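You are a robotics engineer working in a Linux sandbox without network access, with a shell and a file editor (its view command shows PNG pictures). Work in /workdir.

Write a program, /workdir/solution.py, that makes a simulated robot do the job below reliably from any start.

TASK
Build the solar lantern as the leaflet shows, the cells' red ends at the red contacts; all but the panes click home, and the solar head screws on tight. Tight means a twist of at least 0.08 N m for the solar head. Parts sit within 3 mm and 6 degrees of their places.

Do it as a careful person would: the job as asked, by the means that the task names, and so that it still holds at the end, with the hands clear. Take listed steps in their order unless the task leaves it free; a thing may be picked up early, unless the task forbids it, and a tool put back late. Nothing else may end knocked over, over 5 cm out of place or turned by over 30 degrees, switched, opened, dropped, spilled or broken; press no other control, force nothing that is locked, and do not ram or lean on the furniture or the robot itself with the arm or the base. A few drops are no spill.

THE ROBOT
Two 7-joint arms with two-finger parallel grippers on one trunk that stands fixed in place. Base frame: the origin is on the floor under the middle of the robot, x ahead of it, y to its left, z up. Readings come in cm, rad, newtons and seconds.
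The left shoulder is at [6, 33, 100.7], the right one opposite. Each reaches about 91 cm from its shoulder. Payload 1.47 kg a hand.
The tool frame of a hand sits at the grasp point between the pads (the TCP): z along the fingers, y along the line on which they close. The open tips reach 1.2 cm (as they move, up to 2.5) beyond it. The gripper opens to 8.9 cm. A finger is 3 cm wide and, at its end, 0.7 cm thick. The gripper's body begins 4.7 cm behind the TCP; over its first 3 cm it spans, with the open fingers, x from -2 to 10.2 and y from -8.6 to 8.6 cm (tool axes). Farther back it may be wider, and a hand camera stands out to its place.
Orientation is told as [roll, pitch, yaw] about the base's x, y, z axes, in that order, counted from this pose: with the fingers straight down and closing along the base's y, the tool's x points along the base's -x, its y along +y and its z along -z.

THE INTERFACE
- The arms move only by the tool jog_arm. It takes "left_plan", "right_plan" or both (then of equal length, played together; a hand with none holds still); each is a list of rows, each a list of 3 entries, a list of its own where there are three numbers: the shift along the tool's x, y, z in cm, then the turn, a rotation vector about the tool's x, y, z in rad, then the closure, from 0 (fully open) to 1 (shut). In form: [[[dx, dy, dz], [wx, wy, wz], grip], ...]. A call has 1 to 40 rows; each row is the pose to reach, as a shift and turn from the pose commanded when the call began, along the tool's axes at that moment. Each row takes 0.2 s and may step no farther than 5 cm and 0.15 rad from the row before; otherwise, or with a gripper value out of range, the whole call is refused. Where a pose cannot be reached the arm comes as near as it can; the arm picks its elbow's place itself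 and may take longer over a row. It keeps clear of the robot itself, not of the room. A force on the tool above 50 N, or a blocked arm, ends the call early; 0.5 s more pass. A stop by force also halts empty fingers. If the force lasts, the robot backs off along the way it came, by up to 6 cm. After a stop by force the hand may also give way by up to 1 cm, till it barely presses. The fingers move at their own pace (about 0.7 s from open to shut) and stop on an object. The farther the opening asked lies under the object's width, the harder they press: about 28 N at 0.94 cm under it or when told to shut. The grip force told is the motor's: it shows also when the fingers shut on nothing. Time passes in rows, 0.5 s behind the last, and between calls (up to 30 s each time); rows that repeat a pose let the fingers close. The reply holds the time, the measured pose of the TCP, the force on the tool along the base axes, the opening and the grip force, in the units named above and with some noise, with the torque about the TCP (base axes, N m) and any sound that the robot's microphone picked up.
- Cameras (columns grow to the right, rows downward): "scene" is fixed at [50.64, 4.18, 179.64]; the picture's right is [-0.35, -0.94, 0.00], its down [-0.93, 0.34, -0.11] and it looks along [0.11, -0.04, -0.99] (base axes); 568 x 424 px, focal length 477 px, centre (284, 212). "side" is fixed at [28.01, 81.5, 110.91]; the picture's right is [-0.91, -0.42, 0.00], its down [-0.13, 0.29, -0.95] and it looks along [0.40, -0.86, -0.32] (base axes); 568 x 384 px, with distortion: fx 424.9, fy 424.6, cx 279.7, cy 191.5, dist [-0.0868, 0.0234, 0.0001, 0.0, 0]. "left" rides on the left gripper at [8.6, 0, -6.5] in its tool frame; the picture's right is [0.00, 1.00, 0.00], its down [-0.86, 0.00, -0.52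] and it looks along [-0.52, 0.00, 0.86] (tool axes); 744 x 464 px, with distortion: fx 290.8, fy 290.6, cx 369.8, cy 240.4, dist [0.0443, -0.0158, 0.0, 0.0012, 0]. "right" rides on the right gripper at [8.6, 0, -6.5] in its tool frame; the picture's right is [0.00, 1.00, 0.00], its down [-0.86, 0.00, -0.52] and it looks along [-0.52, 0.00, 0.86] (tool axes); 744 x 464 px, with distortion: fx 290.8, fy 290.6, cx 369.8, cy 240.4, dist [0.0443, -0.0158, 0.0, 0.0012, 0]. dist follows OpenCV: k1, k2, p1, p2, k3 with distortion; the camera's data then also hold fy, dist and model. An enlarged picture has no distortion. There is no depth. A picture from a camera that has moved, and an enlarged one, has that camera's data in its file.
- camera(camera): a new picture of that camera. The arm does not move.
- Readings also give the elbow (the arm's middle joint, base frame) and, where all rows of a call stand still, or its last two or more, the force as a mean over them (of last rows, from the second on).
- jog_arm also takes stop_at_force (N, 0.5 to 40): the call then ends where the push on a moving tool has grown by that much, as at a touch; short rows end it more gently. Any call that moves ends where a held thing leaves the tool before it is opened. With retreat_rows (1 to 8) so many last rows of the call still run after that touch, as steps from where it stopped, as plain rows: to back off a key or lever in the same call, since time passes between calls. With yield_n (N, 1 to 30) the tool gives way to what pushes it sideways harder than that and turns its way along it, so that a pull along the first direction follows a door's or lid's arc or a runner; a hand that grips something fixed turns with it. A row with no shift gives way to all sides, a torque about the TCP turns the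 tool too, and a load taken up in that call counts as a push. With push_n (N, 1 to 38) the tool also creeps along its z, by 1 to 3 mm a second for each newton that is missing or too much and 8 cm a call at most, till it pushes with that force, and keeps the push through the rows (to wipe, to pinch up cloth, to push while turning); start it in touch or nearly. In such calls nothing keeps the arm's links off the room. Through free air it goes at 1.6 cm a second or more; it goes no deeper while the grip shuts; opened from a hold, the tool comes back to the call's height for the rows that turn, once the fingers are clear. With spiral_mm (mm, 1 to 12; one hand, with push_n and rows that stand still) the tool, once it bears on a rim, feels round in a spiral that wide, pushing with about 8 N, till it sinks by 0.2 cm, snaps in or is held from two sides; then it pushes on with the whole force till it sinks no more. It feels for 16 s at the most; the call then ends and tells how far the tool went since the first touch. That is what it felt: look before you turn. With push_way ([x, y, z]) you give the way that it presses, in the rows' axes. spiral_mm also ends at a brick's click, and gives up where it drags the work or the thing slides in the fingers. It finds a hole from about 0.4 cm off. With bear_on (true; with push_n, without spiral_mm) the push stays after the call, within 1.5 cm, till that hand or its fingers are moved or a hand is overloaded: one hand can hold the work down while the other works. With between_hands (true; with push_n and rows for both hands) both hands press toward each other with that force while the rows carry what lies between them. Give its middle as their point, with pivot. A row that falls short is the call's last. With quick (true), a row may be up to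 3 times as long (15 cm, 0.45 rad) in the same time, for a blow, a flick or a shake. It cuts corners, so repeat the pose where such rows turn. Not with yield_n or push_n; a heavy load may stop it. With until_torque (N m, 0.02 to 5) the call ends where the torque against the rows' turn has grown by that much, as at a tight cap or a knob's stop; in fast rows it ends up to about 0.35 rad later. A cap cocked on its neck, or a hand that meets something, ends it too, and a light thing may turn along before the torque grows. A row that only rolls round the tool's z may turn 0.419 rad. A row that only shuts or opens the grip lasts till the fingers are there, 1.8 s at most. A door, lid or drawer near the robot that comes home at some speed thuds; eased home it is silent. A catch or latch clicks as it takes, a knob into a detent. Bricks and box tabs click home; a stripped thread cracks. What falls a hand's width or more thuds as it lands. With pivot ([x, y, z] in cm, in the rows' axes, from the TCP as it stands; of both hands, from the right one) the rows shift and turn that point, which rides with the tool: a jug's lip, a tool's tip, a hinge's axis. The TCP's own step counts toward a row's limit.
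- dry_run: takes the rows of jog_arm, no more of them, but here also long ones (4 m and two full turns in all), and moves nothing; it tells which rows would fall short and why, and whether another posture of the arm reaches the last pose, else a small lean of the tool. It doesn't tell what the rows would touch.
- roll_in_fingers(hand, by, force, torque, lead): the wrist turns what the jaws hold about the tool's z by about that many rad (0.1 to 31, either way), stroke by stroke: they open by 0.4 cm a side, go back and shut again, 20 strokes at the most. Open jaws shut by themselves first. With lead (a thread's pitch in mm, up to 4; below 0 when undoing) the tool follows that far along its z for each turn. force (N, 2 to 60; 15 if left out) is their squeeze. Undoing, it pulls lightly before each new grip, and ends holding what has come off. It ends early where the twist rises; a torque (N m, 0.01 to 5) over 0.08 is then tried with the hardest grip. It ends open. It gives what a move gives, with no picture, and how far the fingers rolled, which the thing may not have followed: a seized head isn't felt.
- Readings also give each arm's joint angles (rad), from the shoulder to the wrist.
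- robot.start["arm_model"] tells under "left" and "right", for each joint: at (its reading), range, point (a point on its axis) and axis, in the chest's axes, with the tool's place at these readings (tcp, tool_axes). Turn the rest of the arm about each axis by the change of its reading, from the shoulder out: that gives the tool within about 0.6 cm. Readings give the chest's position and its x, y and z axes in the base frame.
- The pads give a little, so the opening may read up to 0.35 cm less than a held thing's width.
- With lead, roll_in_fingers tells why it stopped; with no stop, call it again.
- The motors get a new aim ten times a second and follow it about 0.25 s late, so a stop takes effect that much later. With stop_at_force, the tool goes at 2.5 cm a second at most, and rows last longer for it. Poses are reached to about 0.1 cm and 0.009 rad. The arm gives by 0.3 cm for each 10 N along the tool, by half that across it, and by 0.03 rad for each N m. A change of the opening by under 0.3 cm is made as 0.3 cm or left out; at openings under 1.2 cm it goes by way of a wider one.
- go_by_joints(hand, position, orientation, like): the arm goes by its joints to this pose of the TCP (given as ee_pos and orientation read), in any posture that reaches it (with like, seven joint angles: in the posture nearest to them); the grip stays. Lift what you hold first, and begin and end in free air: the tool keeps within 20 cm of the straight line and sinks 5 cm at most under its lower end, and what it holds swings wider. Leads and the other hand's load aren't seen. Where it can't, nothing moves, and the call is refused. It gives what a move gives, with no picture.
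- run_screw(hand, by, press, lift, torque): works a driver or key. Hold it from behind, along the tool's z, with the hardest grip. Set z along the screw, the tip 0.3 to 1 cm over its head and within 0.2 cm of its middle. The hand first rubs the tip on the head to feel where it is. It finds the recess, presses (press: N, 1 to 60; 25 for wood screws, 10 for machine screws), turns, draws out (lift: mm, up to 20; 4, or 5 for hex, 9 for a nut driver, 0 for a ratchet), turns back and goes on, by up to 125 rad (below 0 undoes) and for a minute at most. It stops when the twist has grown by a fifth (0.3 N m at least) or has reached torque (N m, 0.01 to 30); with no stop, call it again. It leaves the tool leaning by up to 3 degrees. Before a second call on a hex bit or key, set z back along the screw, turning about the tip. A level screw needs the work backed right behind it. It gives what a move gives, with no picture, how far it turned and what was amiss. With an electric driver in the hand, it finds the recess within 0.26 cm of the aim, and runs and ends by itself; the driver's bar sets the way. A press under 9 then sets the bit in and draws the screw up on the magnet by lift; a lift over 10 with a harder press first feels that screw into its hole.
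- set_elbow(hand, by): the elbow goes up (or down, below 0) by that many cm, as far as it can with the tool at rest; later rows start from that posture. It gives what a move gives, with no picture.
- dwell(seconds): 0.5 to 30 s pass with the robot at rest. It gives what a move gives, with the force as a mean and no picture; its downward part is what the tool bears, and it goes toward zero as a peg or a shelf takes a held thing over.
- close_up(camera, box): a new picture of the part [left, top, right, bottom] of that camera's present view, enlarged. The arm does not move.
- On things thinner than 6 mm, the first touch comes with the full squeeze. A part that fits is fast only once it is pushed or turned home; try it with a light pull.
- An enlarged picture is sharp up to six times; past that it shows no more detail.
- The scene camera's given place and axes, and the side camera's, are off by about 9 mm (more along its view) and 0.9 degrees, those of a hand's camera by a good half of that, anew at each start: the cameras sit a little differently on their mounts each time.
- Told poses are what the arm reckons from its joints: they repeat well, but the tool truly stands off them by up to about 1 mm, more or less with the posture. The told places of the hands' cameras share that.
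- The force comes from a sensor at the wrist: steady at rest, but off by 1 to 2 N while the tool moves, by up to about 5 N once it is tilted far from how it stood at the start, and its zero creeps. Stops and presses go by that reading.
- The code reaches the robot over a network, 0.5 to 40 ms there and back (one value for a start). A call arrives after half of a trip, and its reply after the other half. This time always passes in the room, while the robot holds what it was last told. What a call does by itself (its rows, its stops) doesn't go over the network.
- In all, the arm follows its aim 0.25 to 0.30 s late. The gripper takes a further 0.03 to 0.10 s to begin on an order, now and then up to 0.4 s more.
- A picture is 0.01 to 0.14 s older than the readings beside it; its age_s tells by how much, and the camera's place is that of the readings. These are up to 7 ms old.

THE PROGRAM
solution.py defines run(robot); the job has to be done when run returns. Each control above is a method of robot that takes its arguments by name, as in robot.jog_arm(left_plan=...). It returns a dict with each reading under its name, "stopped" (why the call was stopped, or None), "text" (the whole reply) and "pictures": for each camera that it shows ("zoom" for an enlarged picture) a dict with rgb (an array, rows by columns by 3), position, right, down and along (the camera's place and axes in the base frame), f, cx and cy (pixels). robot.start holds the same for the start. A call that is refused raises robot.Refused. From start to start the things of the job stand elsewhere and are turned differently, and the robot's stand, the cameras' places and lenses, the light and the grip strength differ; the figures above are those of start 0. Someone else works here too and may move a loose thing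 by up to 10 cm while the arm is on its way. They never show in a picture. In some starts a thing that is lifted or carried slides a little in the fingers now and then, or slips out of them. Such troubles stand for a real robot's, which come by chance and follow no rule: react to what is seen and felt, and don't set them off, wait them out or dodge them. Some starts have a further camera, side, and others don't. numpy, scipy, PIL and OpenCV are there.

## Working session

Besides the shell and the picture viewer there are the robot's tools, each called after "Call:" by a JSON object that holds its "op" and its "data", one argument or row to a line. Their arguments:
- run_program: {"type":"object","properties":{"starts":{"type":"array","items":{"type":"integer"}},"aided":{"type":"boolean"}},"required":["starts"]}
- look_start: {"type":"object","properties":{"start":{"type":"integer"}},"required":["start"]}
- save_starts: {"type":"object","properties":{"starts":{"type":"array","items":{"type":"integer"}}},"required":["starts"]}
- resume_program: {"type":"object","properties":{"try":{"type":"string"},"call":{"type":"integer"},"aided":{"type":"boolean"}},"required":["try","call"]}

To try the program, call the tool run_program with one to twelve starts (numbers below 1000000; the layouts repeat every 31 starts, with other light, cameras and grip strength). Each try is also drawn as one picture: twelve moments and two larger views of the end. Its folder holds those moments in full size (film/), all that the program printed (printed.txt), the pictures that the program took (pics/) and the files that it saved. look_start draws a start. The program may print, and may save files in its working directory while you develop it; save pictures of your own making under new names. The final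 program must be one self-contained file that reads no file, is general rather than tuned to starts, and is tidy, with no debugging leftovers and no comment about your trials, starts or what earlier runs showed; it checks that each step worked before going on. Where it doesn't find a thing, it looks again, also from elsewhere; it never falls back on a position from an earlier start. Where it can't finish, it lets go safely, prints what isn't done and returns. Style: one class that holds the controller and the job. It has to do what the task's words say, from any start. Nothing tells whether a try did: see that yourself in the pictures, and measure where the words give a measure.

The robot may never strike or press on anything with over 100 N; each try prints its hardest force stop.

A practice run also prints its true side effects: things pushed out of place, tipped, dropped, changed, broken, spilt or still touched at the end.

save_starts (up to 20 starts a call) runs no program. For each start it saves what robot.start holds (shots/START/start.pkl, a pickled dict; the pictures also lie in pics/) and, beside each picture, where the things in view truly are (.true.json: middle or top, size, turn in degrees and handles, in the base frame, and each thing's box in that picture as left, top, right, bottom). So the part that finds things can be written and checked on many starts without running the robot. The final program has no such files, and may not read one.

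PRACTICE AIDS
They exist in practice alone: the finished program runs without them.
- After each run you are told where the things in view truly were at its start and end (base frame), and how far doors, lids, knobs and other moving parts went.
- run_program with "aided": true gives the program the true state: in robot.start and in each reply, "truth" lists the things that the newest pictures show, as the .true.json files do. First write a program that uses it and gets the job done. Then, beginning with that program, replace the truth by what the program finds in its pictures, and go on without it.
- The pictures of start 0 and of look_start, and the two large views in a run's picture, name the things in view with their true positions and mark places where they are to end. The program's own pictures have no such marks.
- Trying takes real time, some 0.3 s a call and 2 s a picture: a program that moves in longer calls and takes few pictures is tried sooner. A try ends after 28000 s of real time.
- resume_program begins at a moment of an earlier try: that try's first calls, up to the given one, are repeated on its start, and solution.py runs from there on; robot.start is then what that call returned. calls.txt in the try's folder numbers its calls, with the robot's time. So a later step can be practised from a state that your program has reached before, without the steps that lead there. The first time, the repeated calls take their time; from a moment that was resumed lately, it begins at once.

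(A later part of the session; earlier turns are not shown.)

```bash
cd /workdir && cat src/d_see.py
```

```text
    # -------------------------------------------------------------- knowing where things are

    def add(self, kind, pose=UPRIGHT, home=None):
        self.things.append(Thing(kind, pose, home, home is not None))
        return self.things[-1]

    def lantern(self):
        return [thing for thing in self.things if thing.seat is not None]

    def in_lantern(self, thing, pose):
        """Tells whether a loose thing in that pose lies in or on the lantern."""
        return thing is not self.base and clearance(pose[None] @ thing.kind.box, self.base.pose[None] @ cuboid((-5.6, 5.6), (-5.6, 5.6), (0, 25))) < 0

    def carried_by(self, thing):
        """The thing and all that is built into it or stands in it."""
        if thing is self.base:
            return self.lantern()
        return [other for other in self.things if other is thing or other.stowed and other.home is thing]

    def update(self, thing, pose):
        change = pose @ inverse(thing.pose)
        for member in self.carried_by(thing):
            member.pose = change @ member.pose

    def others(self, without):
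        return [thing for thing in self.things if thing not in without]

    def blockers(self, around, without=()):
        """The solids of the things near a pose, which may hide it."""
        return [(thing.kind.model.solids, thing.pose) for thing in self.others(without) if np.linalg.norm((thing.pose - around)[:2, 3]) < 22]

    def model_of(self, members):
        """One wire model of several things, in the frame of the first."""
        return assembled([(member.kind.model, inverse(members[0].pose) @ member.pose) for member in members])

    def find(self, views, thing, region, floor=0.0):
        """Where in the region, that high over the table, the pictures may show a thing: scores and poses, the best first."""
        kind, members = thing.kind, self.carried_by(thing)
        model, obstacles = self.model_of(members), self.others(members + [thing.home] * (kind is CELL))
        bare = [masked(view, [(other.kind.model.corners, other.pose) for other in obstacles], 0) for view in views]
        found = []
        for rest in kind.rests:
            lie = shift(z=self.table + floor) @ resting(kind, rest)
            reach = np.maximum(np.ptp(carry(lie, kind.model.corners), axis=0)[:2] / 8, 1.0)
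            for colours, pose in likely_poses(bare, kind, lie, region, self.room + [other.pose @ other.kind.box for other in obstacles]):
                frame = pose @ inverse(lie) @ shift(z=self.table)
                pose, support = refit(views, model, pose, frame, [*reach, 0.01, 0.001, 0.001, 0.2], self.blockers(pose, members))
                self.note('    cand', kind.name, pose[:3, 3], support, colours)
                found.append((support + colours, toward_panel(views, pose) if kind is HEAD else pose))
        return sorted(found, key=lambda each: -each[0])

    def wide_view(self, hand):
        """A picture of all that the hand's camera sees, with the fingers out of the way if they are empty."""
        if self.closure[hand] > 0 and not self.holds(hand):
            self.fingers(hand, WIDEST)
        return self.look(hand)

    def peer(self, point, yaws):
        """A picture of the table round a point, by the nearer hand that is free; as a list, empty if none can be had."""
        for hand in sorted(HANDS, key=lambda hand: abs(point[1] - self.shoulder(hand)[1])):
            with contextlib.suppress(Mishap):
                if not self.holds(hand) and self.gaze(hand, np.r_[point[:2], self.table], 36, yaws):
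                    return [self.wide_view(hand)]
        return []

    def locate(self, views, thing, region, floor=0.0):
        """Puts a thing where the pictures show it, after a closer look if they leave a doubt; tells whether it was found."""
        found = self.find(views, thing, region, floor) if views else []
        sure = found[:1] if found and found[0][0] > 0.3 + max([0.8] + [score for score, _ in found[1:]]) else []
        for score, pose in found[:3]:
            if not sure and score > 0.6:
                point = (pose @ thing.kind.box)[:2, 3]
                close = self.peer(point, (PI, 2.2, -2.2))
                sure = [each for each in self.find(close, thing, (point - 5, point + 5), floor) if each[0] > 1.0] if close else []
        if sure:
            pose, turns = sure[0][1], thing.kind.turns if sure[0][1][2, 2] > 0.9 else 0
            alike = [pose @ turn(z=2 * PI * k / turns) for k in range(turns)] or [pose]
            self.update(thing, min(alike, key=lambda each: np.abs(each - thing.pose)[:3, :3].sum()))
        return bool(sure)

    def overview(self, offset):
        """Pictures of the table, two by each hand."""
        views = []
        for hand, side in zip(HANDS, (1, -1)):
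            for x, tilt in ((48, 0.3), (66, 0.6)):
                with contextlib.suppress(Mishap):
                    self.travel(hand, shift(x - abs(offset) / 2, side * (21 - offset), self.table + 33) @ turn(y=-tilt) @ turn(z=PI) @ DOWN)
                    views.append(self.wide_view(hand))
        return views

    def search(self, views, kind, floor=0.0):
        """Finds a new thing, with what stands in it, in the pictures of the table, taking more of them from elsewhere if need be."""
        thing = self.add(kind)
        for slot in kind.slots:
            self.add(kind.holds, slot, thing)
        for offset in (None, 12, -6):
            if offset is not None:
                views += self.overview(offset)
            if any(self.locate(some, thing, WORKSPACE, floor) for some in ([[view] for view in views[:-5:-1]] if kind is BASE else [views[-4:]])):
                return thing
        raise Mishap(f'the {kind.name} is not to be seen')

    def survey(self):
        """Finds the base, calibrates the cameras on it, then finds the room's edges and all other things."""
        self.things = []
        views = self.overview(0)
        self.front, self.room = room_layout(views, self.table)
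        self.base = self.search(views, BASE)
        self.base.seat = np.eye(4)
        self.sights = self.sight_base()
        self.calibrate(0.15)
        for view in views:
            view.pose = view.told @ self.mount_error[view.hand]
        self.front, self.room = room_layout(views, self.table)
        for kind in (ROOF, RACK, HOLDER):
            self.search(views, kind)
        cells = [self.search(views, CELL, 0.5) for _ in range(2)]
        middle = np.mean([cell.pose[:3, 3] for cell in cells], axis=0)
        rest = self.add(REST, shift(*middle[:2], self.table) @ turn(z=heading(cells[0].pose, 2)))
        for cell in cells:
            cell.home = rest
        for kind in (COVER, HEAD, CANDLE):
            self.search(views, kind)
        self.unknown = []

    def sight_base(self):
        """Looks at the base from several sides; gives for each picture the hand, its camera's told pose and the base's pose in that camera."""
        sights = []
        for hand in HANDS[::-1]:
            for yaw in (-0.7, -2.0, 2.0, 0.7):
                if self.gaze(hand, self.base.pose[:3, 3] + (0, 0, 2), 38, [yaw]):
                    view = self.look(hand, [self.base.pose[:3, 3] + (0, 0, 2)], 10)
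                    pose, support = refit([view], BASE.model, self.base.pose, self.base.pose, [1.8, 1.8, 1.2, 0.03, 0.03, 0.08])
                    if not sights:
                        pose = toward_contacts(view, pose)
                        self.base.pose = self.base.pose @ turn(z=heading(inverse(self.base.pose) @ pose))
                        pose, support = refit([view], BASE.model, pose, pose, [0.5, 0.5, 0.5, 0.03, 0.03, 0.03])
                    if support > 0.5:
                        sights.append((hand, view.told, inverse(view.pose) @ pose))
        if min(sum(sight[0] == hand for sight in sights) for hand in HANDS) < 2:
            raise Mishap('the base is not seen well enough to calibrate the cameras')
        return sights

    def calibrate(self, doubt):
        """Works out how the cameras sit, where the base is and how high the table, which is known within the doubt."""
        guess = shift(*self.base.pose[:2, 3], self.table) @ turn(z=heading(self.base.pose))

        def misfit(values):
            errors, base = dict(zip(HANDS, values[:12].reshape(2, 6))), guess @ step(values[12:])
            return np.concatenate([six_of(inverse(base) @ told @ step(errors[hand]) @ seen) / (0.04, 0.04, 0.05, 0.005, 0.005, 0.003)
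                                   for hand, told, seen in self.sights] +
                                  [error / (0.5, 0.5, 0.5, 0.01, 0.01, 0.01) for error in errors.values()] +
                                  [values[14:17] / (doubt, 0.002, 0.002)])

        values = optimize.least_squares(misfit, optimize.least_squares(misfit, np.zeros(18)).x, loss='soft_l1').x
        self.mount_error = dict(zip(HANDS, map(step, values[:12].reshape(2, 6))))
        self.base.pose = guess @ step(values[12:] * (1, 1, 1, 0, 0, 1))
        self.table = self.base.pose[2, 3]

    def feel_table(self):
        """Touches a free spot of the table with the finger tips, and corrects the cameras and all heights by what it feels."""
        spots, inland, reach = self.table_spots()
        space = np.minimum(distance_from([*self.room, *self.boxes()], spots), inland)
        poses = [shift(*spots[k], self.table + tip_depth(0)) @ turn(z=yaw) @ DOWN
                 for k in np.argsort(0.1 * np.abs(reach['left'] - 50) - np.minimum(space, 5))[:100] for yaw in (PI, 2, -2)]
        obstacles = self.obstacles('left')
        pose = next((pose for pose in poses if self.strain('left', pose, HOVER, 0, obstacles) < 1.5), poses[0])
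        self.fingers('left', 0)
        self.travel('left', shift(z=HOVER) @ pose)
        self.move('left', shift(z=1.2) @ pose, 0.5, stop_at_force=5)
        if not self.glide('left', shift(z=-1.2) @ pose, 0.1, stop_at_force=2.5):
            raise Mishap('the table is not felt where it was seen')
        change = self.tool('left')[2, 3] - pose[2, 3]
        self.table += change
        for thing in self.things:
            thing.pose = shift(z=change) @ thing.pose
        self.calibrate(0.003)
        self.note('  TABLE', change, self.table, *[six_of(e) * [1, 1, 1, 100, 100, 100] for e in self.mount_error.values()], self.base.pose[:3, 3])
        self.rise('left', HOVER)

    def fit(self, view, thing, spread, least=0.45):
        """The pose of a thing, with what is built into it, near where it should be; None if it is not there."""
        members = self.lantern() if thing is self.base else [thing]
        centre = (thing.pose @ thing.kind.box)[:3, 3]
        frame = thing.pose if abs(thing.pose[2, 2]) > 0.9 else shift(*centre) @ turn(z=heading(thing.pose, 2))
        pose, support = refit([view], self.model_of(members), thing.pose, frame, spread, self.blockers(thing.pose, members))
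        return pose if support > least else None

    def confirm(self, view, thing, spread):
        """Updates a thing's pose from a picture; it counts as lost if it is not there."""
        pose = self.fit(view, thing, spread)
        if pose is None:
            self.lost = thing
            raise Mishap(f'the {thing.kind.name} is not where it was')
        self.update(thing, pose)

    def shows_lantern(self, view):
        """Tells whether enough of the lantern is in sight to judge by; the roof can hide nearly all of it."""
        members = self.lantern()
        blockers = self.blockers(self.base.pose, members) + view.blockers
        return len(seen_edges(view, self.model_of(members), self.base.pose, blockers)) > 40

    def look_at_load(self, *others):
        hand, load = self.active, self.load
        self.update(load, self.tool(hand) @ load.grip)
        return self.look(hand, self.outline(load, *others), 1.2)

    def pinches(self, width):
        """Tells whether the opening fits a part of that width."""
        return -min(0.45, width - 0.08) < self.opening(self.active) - width < 0.25

    def check_grip(self, slipping=False):
        """A part that no longer sits between the pads is lost, somewhere under the hand; if it still hangs there, it is put down."""
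        load = self.load
        if slipping or not self.pinches(load.hold.width):
            self.update(load, self.tool(self.active) @ load.grip)
            if self.opening(self.active) > 0.04:
                self.put_down()
            self.update(load, shift(z=self.table - self.outline(load)[:, 2].min()) @ load.pose)
            self.load, self.lost = None, load
            raise Mishap(f'the {load.kind.name} has slipped in the hand')

    def confirm_load(self, views):
        """Fits the part in the hand, which may have slid between the pads or left them.

        Across the pads a pane shows too little of itself; there it lies where the hand's other parts were seen to lie.
        """
        self.check_grip()
        load, tool = self.load, self.tool(self.active)
        frame, blockers = tool @ shift(z=tip_depth(load.hold.width) - 0.7), self.blockers(tool, self.carried_by(load))
        across = np.array([1, 0.001, 1, 0.001, 1, 0.001] if load.hold is BY_FACES else [1] * 6)
        pose, support = refit(views, load.kind.model, tool @ load.grip, frame, across * [0.1, 0.08, 0.06, 0.01, 0.005, 0.02], blockers)
        if load.hold is not BY_FACES or len(views) > 1:
            for sunk in (0, 1.9) if load.kind in (POST, PANE) else (0,):
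                guess = tool @ shift(z=sunk) @ load.grip
                slid, borne_out = refit(views, load.kind.model, guess, frame, across * [1.2, 0.08, 1.2, 0.015, 0.2, 0.03], blockers)
                if borne_out > support + 0.06:
                    pose, support = slid, borne_out
        self.update(load, pose)
        load.grip = inverse(tool) @ pose
        if load.kind in (CELL, COVER, POST):
            self.pad_offsets[self.active].append(load.grip[1, 3])

    def likely_places(self, thing):
        """The free slots of a part's fixture and the seat that it was bound for; each with a spread and a name."""
        filled = np.array([other.pose[:3, 3] for other in self.others([thing])])
        slots = [thing.home.pose @ slot for slot in thing.home.kind.slots] if thing.home else []
        places = [(pose, [0.15, 0.15, 0.1, 0.04, 0.04, 0.03], 'stowed') for pose in slots if np.linalg.norm(filled - pose[:3, 3], axis=1).min() > 1]
        if thing.aim is not None:
            places.append((shift(z=thing.kind.snap) @ self.base.pose @ thing.aim, [0.2, 0.2, 0.8, 0.02, 0.02, 0.02], 'on its seat'))
        return places

    def inspect(self, thing, point):
        """Looks at the table round a point from three sides, and finds the thing there; tells whether it did."""
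        views = [view for yaws in ((1.2, 2.0, 0.6), (-1.2, -2.0, -0.6), (PI, 2.2, -2.2)) for view in self.peer(point, yaws)]
        if views and thing is self.base and (pose := self.fit(views[-1], thing, TURNED, 0.6)) is not None:
            self.update(thing, pose)
            return True
        if len(views) < 2 or thing.kind in (BASE, HOLDER, RACK):
            return self.locate(views, thing, (point - 20, point + 20))
        if thing.kind in (POST, PANE) and self.fit(views[-1], thing.home, NUDGED) is None:
            self.locate(views, thing.home, (point - 25, point + 25))
        return self.recognise([over_table(view, self.front, self.room) for view in views], thing, point)

    def recognise(self, views, thing, point):
        """Finds a part near a point, be it flat on the table, in a likely place or askew on other things; tells whether it did."""
        kind, found = thing.kind, []
        tumbled, filling = tumbled_poses(views, kind, self.others([thing]), np.r_[point, self.table])
        flat = [(pose, [0.01, 0.01, 0.01, 0.001, 0.001, 0.001], 'flat') for _, pose in self.find(views, thing, (point - 20, point + 20))[:2]]
        guesses = flat + [(pose, [0.5, 0.5, 0.5, 0.12, 0.12, 0.2], 'askew') for pose in tumbled]
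        if kind is POST:
            guesses += [(pose @ shift(z=12.1) @ turn(y=PI), np.add(spread, (0, 0, 0.8, 0, 0, 0)), how) for pose, spread, how in guesses[:5]]
            tops = [shift(*carry(pose, (0, 0, 6 + 4 * pose[2, 2]))) @ turn(z=heading(pose)) for pose in tumbled[:4] if abs(pose[2, 2]) > 0.9]
            guesses += [(top @ shift(z=-10), [0.5, 0.5, 0.8, 0.01, 0.01, 0.5], 'askew') for top in tops]
        for pose, spread, how in guesses + self.likely_places(thing):
            pose, support = refit(views, kind.model, pose, pose @ shift(*kind.box[:3, 3]), spread, self.blockers(pose, [thing]))
            if support > 0.5 and carry(pose, kind.model.corners)[:, 2].min() > self.table - 0.4:
                found.append((support + 0.5 * filling(pose) + 0.05 * pose[2, 2] + 0.07 * (how != 'askew'), pose, how))
            self.note('    any', kind.name, how, (pose @ kind.box)[:3, 3], pose[:3, 2], support, filling(pose))
        score, pose, how = max(found, key=lambda each: each[0], default=(0, None, None))
        if score < 0.85:
            return False
        if kind is HEAD:
            pose = toward_panel(views, pose)
        if not kind.turns and pose[2, 2] < 0.9:
            pose = pose @ turn(z=math.atan2(-pose[2, 1], -pose[2, 0]))
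        thing.pose, thing.stowed, thing.askew = pose, how == 'stowed', how in ('askew', 'on its seat')
        return True

    def seek(self, thing):
        """Finds a thing that is not where it should be: near there first, then all over the table."""
        thing.stowed = False
        if self.inspect(thing, (thing.pose @ thing.kind.box)[:2, 3]):
            return
        for offset in (0, 12):
            views = [over_table(view, self.front, self.room) for view in self.overview(offset)]
            for _, pose in self.find(views, thing, WORKSPACE)[:2]:
                if self.inspect(thing, (pose @ thing.kind.box)[:2, 3]):
                    return
        raise Mishap(f'the {thing.kind.name} is not to be seen')

    def review(self):
        """Looks over the table, and finds again whatever has left its place."""
        views = self.overview(0)
        for thing in self.others([self.load, *self.lantern()[1:]]):
            members = self.carried_by(thing)
            support = fine_fit(views, self.model_of(members), thing.pose, thing.pose, [0.1] * 3 + [0.01] * 3, self.blockers(thing.pose, members))[1]
            self.note('  review', thing.kind.name, support)
            if support < 0.4 and not thing.stowed and thing.kind is not REST:
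                self.locate(views, thing, WORKSPACE, 0.25 * (thing.kind is CELL))
```

```bash
cd /workdir && cat src/c_control.py
```

```text
class Mishap(Exception):
    """A step did not go as planned."""


@dataclasses.dataclass(eq=False)
class Thing:
    """Something on the table or in a hand."""
    kind: SimpleNamespace
    pose: np.ndarray
    home: 'Thing' = None  # the fixture that it came in
    stowed: bool = False  # whether it is in that fixture
    askew: bool = False  # whether it has fallen and does not rest flat on the table
    seat: np.ndarray = None  # its pose in the base, once it is built in
    grip: np.ndarray = None  # its pose in the tool, while it is held
    aim: np.ndarray = None  # the seat that it was last taken to
    hold: SimpleNamespace = None  # the pinch by which it is held


class LanternBuilder:
    """The controller of the two arms, and the job."""

    def __init__(self, robot):
        self.robot = robot
        self.reply = robot.start
        self.closure = dict.fromkeys(HANDS, 0.0)
        self.mount_error = dict.fromkeys(HANDS, np.eye(4))
        self.pad_offsets = {hand: [0.0] for hand in HANDS}
        self.sights = []
        self.heard = ''
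        self.table = 74.0
        self.front = None
        self.room = []
        self.unknown = [cuboid((25, 110), (-70, 70), (0, self.table + 15))]
        self.things = []
        self.base = None
        self.load = None
        self.lost = None
        self.active = None

    # -------------------------------------------------------------- readings

    def call(self, control, **arguments):
        try:
            self.reply = {**self.reply, **getattr(self.robot, control)(**arguments)}
        except self.robot.Refused as refusal:
            raise Mishap(str(refusal)) from refusal
        self.heard += ''.join(line for line in self.reply['text'].splitlines() if line.startswith('heard'))
        return self.reply

    def reading(self, hand, name):
        return np.array(self.reply[f'{hand}_{name}'], float)

    def tool(self, hand):
        pose = shift(*self.reading(hand, 'ee_pos'))
        pose[:3, :3] = Rotation.from_euler('xyz', self.reading(hand, 'orientation')).as_matrix()
        return pose @ DOWN

    def opening(self, hand):
        return round(float(self.reading(hand, 'grip_width')), 2)

    def holds(self, hand):
        return self.load is not None and hand == self.active

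    # -------------------------------------------------------------- kinematics

    def shoulder(self, hand):
        return np.add(self.robot.start['chest position'], self.robot.start['arm_model'][hand]['point'][0])

    def arm(self, hand, angles):
        """The tool's pose and the joints' points and axes at these joint angles."""
        model = self.robot.start['arm_model'][hand]
        rotation, origin = np.eye(3), np.array(self.robot.start['chest position'], float)
        points, axes = np.array(model['point']), unit(np.array(model['axis']))
        for k, change in enumerate(angles - np.array(model['at'])):
            joint = cv2.Rodrigues(axes[k] * change)[0]
            moved = rotation @ (points[k] - joint @ points[k])
            points[k], axes[k] = rotation @ points[k] + origin, rotation @ axes[k]
            rotation, origin = rotation @ joint, origin + moved
        pose = shift(*(rotation @ model['tcp'] + origin))
        pose[:3, :3] = rotation @ np.array(model['tool_axes']).T
        return pose, points, axes

    def posture(self, hand, pose):
        """Joint angles for the pose with the elbow straight up, or None where the arm would be near a limit."""
        wrist = carry(pose, [0, 0, -24.7]) - self.shoulder(hand)
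        if np.linalg.norm(wrist) > 73:
            return None
        angles = np.array([math.atan2(wrist[1], wrist[0]) * self.robot.start['arm_model'][hand]['axis'][0][2], 0.3, 0, 1.7, 0, 1.0, 0])
        at, _, axes = self.arm(hand, angles)
        angles[6] = heading(inverse(at) @ pose) * (axes[6] @ at[:3, 2])
        free = [0, 1, 3, 4, 5, 6]
        for _ in range(20):
            at, points, axes = self.arm(hand, angles)
            error = np.r_[(pose[:3, 3] - at[:3, 3]) / 30, cv2.Rodrigues(pose[:3, :3] @ at[:3, :3].T)[0].ravel()]
            if np.abs(error).max() < 5e-4:
                angles[6] = wrap(angles[6])
                roomy = 0.62 < angles[3] < 2.9 and 0.2 < angles[5] < 2.7 and abs(angles[4]) < 2.4 and abs(angles[6]) < 2.9
                return angles if roomy else None
            jacobian = np.vstack([np.cross(axes, at[:3, 3] - points).T / 30, axes.T])[:, free]
            change = jacobian.T @ np.linalg.solve(jacobian @ jacobian.T + 1e-3 * np.eye(6), error)
            angles[free] += change * min(1.0, 0.5 / np.abs(change).max())
        return None

    def body(self, hand, angles, opening):
        """The tool's pose, and boxes round the hand, the forearm and the elbow."""
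        pose, points, axes = self.arm(hand, angles)
        forearm, elbow = limb(points[5], points[3], axes[5], 11), limb(points[3], points[2], axes[3], 12.5)
        return pose, np.concatenate([pose @ hand_boxes(opening), [forearm, elbow]])

    def obstacles(self, hand, without=(), parked=True):
        """Boxes round the room, the things on the table and the other arm, be it parked or where it is."""
        other = OTHER[hand]
        angles = self.posture(other, PARK[other]) if parked else self.reading(other, 'joint angles')
        return np.array([*self.room, *self.unknown, *self.body(other, angles, WIDEST)[1], *self.boxes(without)])

    def boxes(self, without=()):
        return [thing.pose @ thing.kind.box for thing in self.others(without)]

    # -------------------------------------------------------------- motion

    def jog(self, hand, steps, **options):
        """Plays steps (shift and rotation vector in the tool's axes) as rows; gives the reason of a stop, if any."""
        rows = [[list(map(float, six[:3])), list(map(float, six[3:])), self.closure[hand]] for six in steps]
        return self.call('jog_arm', **{f'{hand}_plan': rows}, **options)['stopped']

    def glide(self, hand, goal, pace=3.0, **options):
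        """Goes straight to the goal, by pace cm a row at most; gives the reason of a stop, if any."""
        change = six_of(inverse(self.tool(hand)) @ goal)
        return self.jog(hand, [change * share for share in eased(min(rows_for(change, pace), 39))], **options)

    def move(self, hand, goal, pace=3.0, **options):
        stopped = self.glide(hand, goal, pace, **options)
        if stopped:
            raise Mishap(stopped)

    def rise(self, hand, height):
        self.move(hand, shift(z=height) @ self.tool(hand), 1.5)

    def swing(self, hand, pose, angles, splits=2):
        """Goes to the pose by the joints, in two halves if it is refused in one go."""
        try:
            stopped = self.call('go_by_joints', hand=hand, position=pose[:3, 3].tolist(), like=angles.tolist(),
                                orientation=Rotation.from_matrix((pose @ DOWN)[:3, :3]).as_euler('xyz').tolist())['stopped']
        except Mishap:
            if not splits:
                raise
            self.note('split swing', self.reading(hand, 'joint angles'), angles)
            halfway = (self.reading(hand, 'joint angles') + angles) / 2
            self.swing(hand, self.arm(hand, halfway)[0], halfway, splits - 1)
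            return self.swing(hand, pose, angles, splits - 1)
        if stopped:
            raise Mishap(stopped)

    def bear(self, hand, angles):
        """Carries the load gently along the way that the joints would take to these angles."""
        start = self.reading(hand, 'joint angles')
        offset = six_of(inverse(self.arm(hand, start)[0]) @ self.tool(hand))

        def way(shares):
            return [self.arm(hand, start + (angles - start) * share)[0] @ step(offset * (1 - share)) for share in shares]

        samples = way(np.linspace(0, 1, 11))
        shares = eased(10 * max(rows_for(six_of(inverse(a) @ b), CARRYING_PACE) for a, b in zip(samples, samples[1:])))
        for stretch in np.array_split(shares, math.ceil(len(shares) / 30)):
            stopped = self.jog(hand, [six_of(inverse(self.tool(hand)) @ pose) for pose in way(stretch)])
            if stopped:
                raise Mishap(stopped)

    def fingers(self, hand, opening):
        self.closure[hand] = float(np.clip(1 - opening / WIDEST, 0, 1))
        self.jog(hand, [np.zeros(6)] * 2)

    def route(self, hand, goal):
        """The lowest clear way to the goal: the poses after rising and before sinking, and the posture for the second."""
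        opening, load = self.opening(hand), self.load if self.holds(hand) else None
        carried = np.array([load.grip @ load.kind.box] if load else np.zeros((0, 4, 4)))
        sunk = shift(z=load.hold.slide if load else 0) @ carried
        obstacles = self.obstacles(hand, [load], parked=False)
        ends = [(self.tool(hand), self.reading(hand, 'joint angles')), (goal, self.posture(hand, goal))]
        allowance = max(0.0, 0.8 - clearance(self.body(hand, ends[0][1], opening)[1][-2:], obstacles))

        def gap(angles):
            """The least clearance; links that begin in a tight spot may stay as near as they are."""
            pose, boxes = self.body(hand, angles, opening)
            return min(clearance(np.concatenate([boxes[:-2], pose @ carried, pose @ sunk]), obstacles), clearance(boxes[-2:], obstacles) + allowance)

        def clear(first, last, margin):
            count = math.ceil(np.abs(last - first) @ (35, 35, 20, 20, 10, 12, 5) + 1e-6)
            near = gap(first) - 0.25, gap(last) - 0.25
            return all(gap(first + (last - first) * k / count) > min(margin, near[0] + 0.2 * k, near[1] + 0.2 * (count - k))
                       for k in range(1, count))

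        @functools.cache
        def station(end, margin, height, pull):
            """The pose and posture over an end, drawn toward the shoulder by pull for each cm of lift; None if they are blocked."""
            pose, below = ends[end]
            lift = max(0.0, self.table + height - bounds(pose @ np.concatenate([hand_boxes(opening), carried]))[0][:, 2].min())
            pose = shift(*unit((self.shoulder(hand) - pose[:3, 3])[:2]) * pull * lift, lift) @ pose
            angles = self.posture(hand, pose) if lift else below
            least = margin / 3 if end else min(margin / 3, gap(below) - 0.01 + (gap(below) < 0))
            return (pose, angles) if angles is not None and gap(angles) > least and clear(below, angles, 0) else None

        pulls = sorted(itertools.product((0, 0.4, 0.8, -0.4), repeat=2), key=lambda pair: np.abs(pair).sum())
        for margin, height, pair in itertools.product((1.5, 0.5), np.arange(7.5, 48, 2.5), pulls) if ends[1][1] is not None else ():
            up, over = (station(end, margin, height, pull) for end, pull in enumerate(pair))
            if up and over and clear(up[1], over[1], margin):
                return up[0], *over
        raise Mishap('there is no clear way for the arm')

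    def convey(self, hand, goal):
        """Takes the hand to the goal over whatever is in the way."""
        up, over, angles = self.route(hand, goal)
        if np.linalg.norm((up - self.tool(hand))[:3, 3]) > 0.1:
            self.move(hand, up)
        if self.holds(hand):
            self.bear(hand, angles)
        else:
            self.swing(hand, over, angles)
        if np.linalg.norm((over - goal)[:3, 3]) > 0.1:
            self.move(hand, goal, stop_at_force=8)

    def park(self, hand):
        if np.abs(self.tool(hand) - PARK[hand]).max() > 0.5:
            self.convey(hand, PARK[hand])

    def travel(self, hand, goal):
        """Parks the other hand, then takes this one to the goal."""
        self.park(OTHER[hand])
        if self.load is None:
            self.active = hand
        self.convey(hand, goal)

    # -------------------------------------------------------------- pictures

    def look(self, hand, points=None, margin=1.0):
        """A picture of the hand's camera, enlarged to the points with a margin in cm."""
        lens = self.robot.start['pictures'][hand]
        size = np.array(lens['rgb'].shape[1::-1], float)
        low, high = np.zeros(2), size
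        if points is not None:
            local = carry(inverse(self.tool(hand) @ MOUNT @ self.mount_error[hand]), points)
            depth = np.maximum(local[:, 2:], 2.0)
            slopes = np.clip(np.vstack([(local[:, :2] - margin) / depth, (local[:, :2] + margin) / depth]), -1.3, 1.3)
            square = (slopes ** 2).sum(1, keepdims=True)
            pixels = slopes * (1 + lens['dist'][0] * square + lens['dist'][1] * square ** 2) * lens['f'] + (lens['cx'], lens['cy'])
            low, high = np.clip(pixels.min(0), 0, size), np.clip(pixels.max(0), 0, size)
            span = size * np.clip(((high - low) / size).max(), 1 / 6, 1)
            low = np.clip((low + high - span) / 2, 0, size - span)
            high = low + span
        picture = self.call('close_up', camera=hand, box=[round(v) for v in (*low, *high)])['pictures']['zoom']
        opening = self.load.hold.width + 0.2 if self.holds(hand) else self.opening(hand)
        return make_view(picture, hand, self.tool(hand) @ MOUNT, self.mount_error[hand], opening, self.table)

    def viewpoint(self, hand, point, distance, ways, parked=True):
        """A pose from which the hand's camera points at the point from that far: the first of the ways (bearing,
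        outward tilt and yaw of the tool) that is within reach and clear, or None."""
        obstacles = self.obstacles(hand, [self.load] if parked else [], parked)
        for bearing, tilt, yaw in ways:
            pose = turn(z=bearing) @ turn(y=-tilt) @ turn(z=yaw) @ DOWN
            pose[:3, 3] = point - carry(pose @ MOUNT, unit(np.array([0, -0.15, 1])) * distance)
            angles = self.posture(hand, pose)
            if angles is not None and clearance(self.body(hand, angles, WIDEST)[1], obstacles) > (1.5 if parked else 2.9):
                return pose
        return None

    def bearing(self, hand, point):
        return math.atan2(*(point - self.shoulder(hand))[1::-1])

    def gaze(self, hand, point, distance, yaws):
        """Points the hand's camera at the point, with the tool as upright as the arm allows; tells whether it could."""
        pose = self.viewpoint(hand, point, distance, itertools.product([self.bearing(hand, point)], np.arange(0, 1.0, 0.15), yaws))
        if pose is not None:
            self.travel(hand, pose)
        return pose is not None

    def side_views(self, pane):
        """The picture, if it can be had, that the free hand takes of the lantern and of the face of a pane in or over it.

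        The camera's pose is corrected so that the picture agrees with where the lantern is known to be.
        """
        hand, point = OTHER[self.active], pane.pose[:3, 3]
        bearings = [self.bearing(hand, point) + swing for swing in (0, 0.3, -0.3, 0.6, -0.6, 0.9, -0.9)]
        ways = [(bearing, tilt, 0) for bearing in bearings for tilt in (0.6, 0.45, 0.75) if abs(math.sin(bearing - heading(pane.pose))) > 0.55]
        if np.abs(self.tool(hand) - PARK[hand]).max() < 0.5:
            pose = self.viewpoint(hand, point, 36, ways, parked=False)
            if pose is None:
                return []
            self.convey(hand, pose)
        view = self.look(hand, self.outline(pane, self.base), 1.5)
        view.blockers.append(([planes_of(solid) for solid in finger_solids(self.opening(self.active), 0.15)], self.tool(self.active)))
        seen = self.fit(view, self.base, [0.4, 0.4, 0.4, 0.004, 0.004, 0.004])
        if seen is None:
            return []
        view.pose = self.base.pose @ inverse(seen) @ view.pose
        return [view]
```

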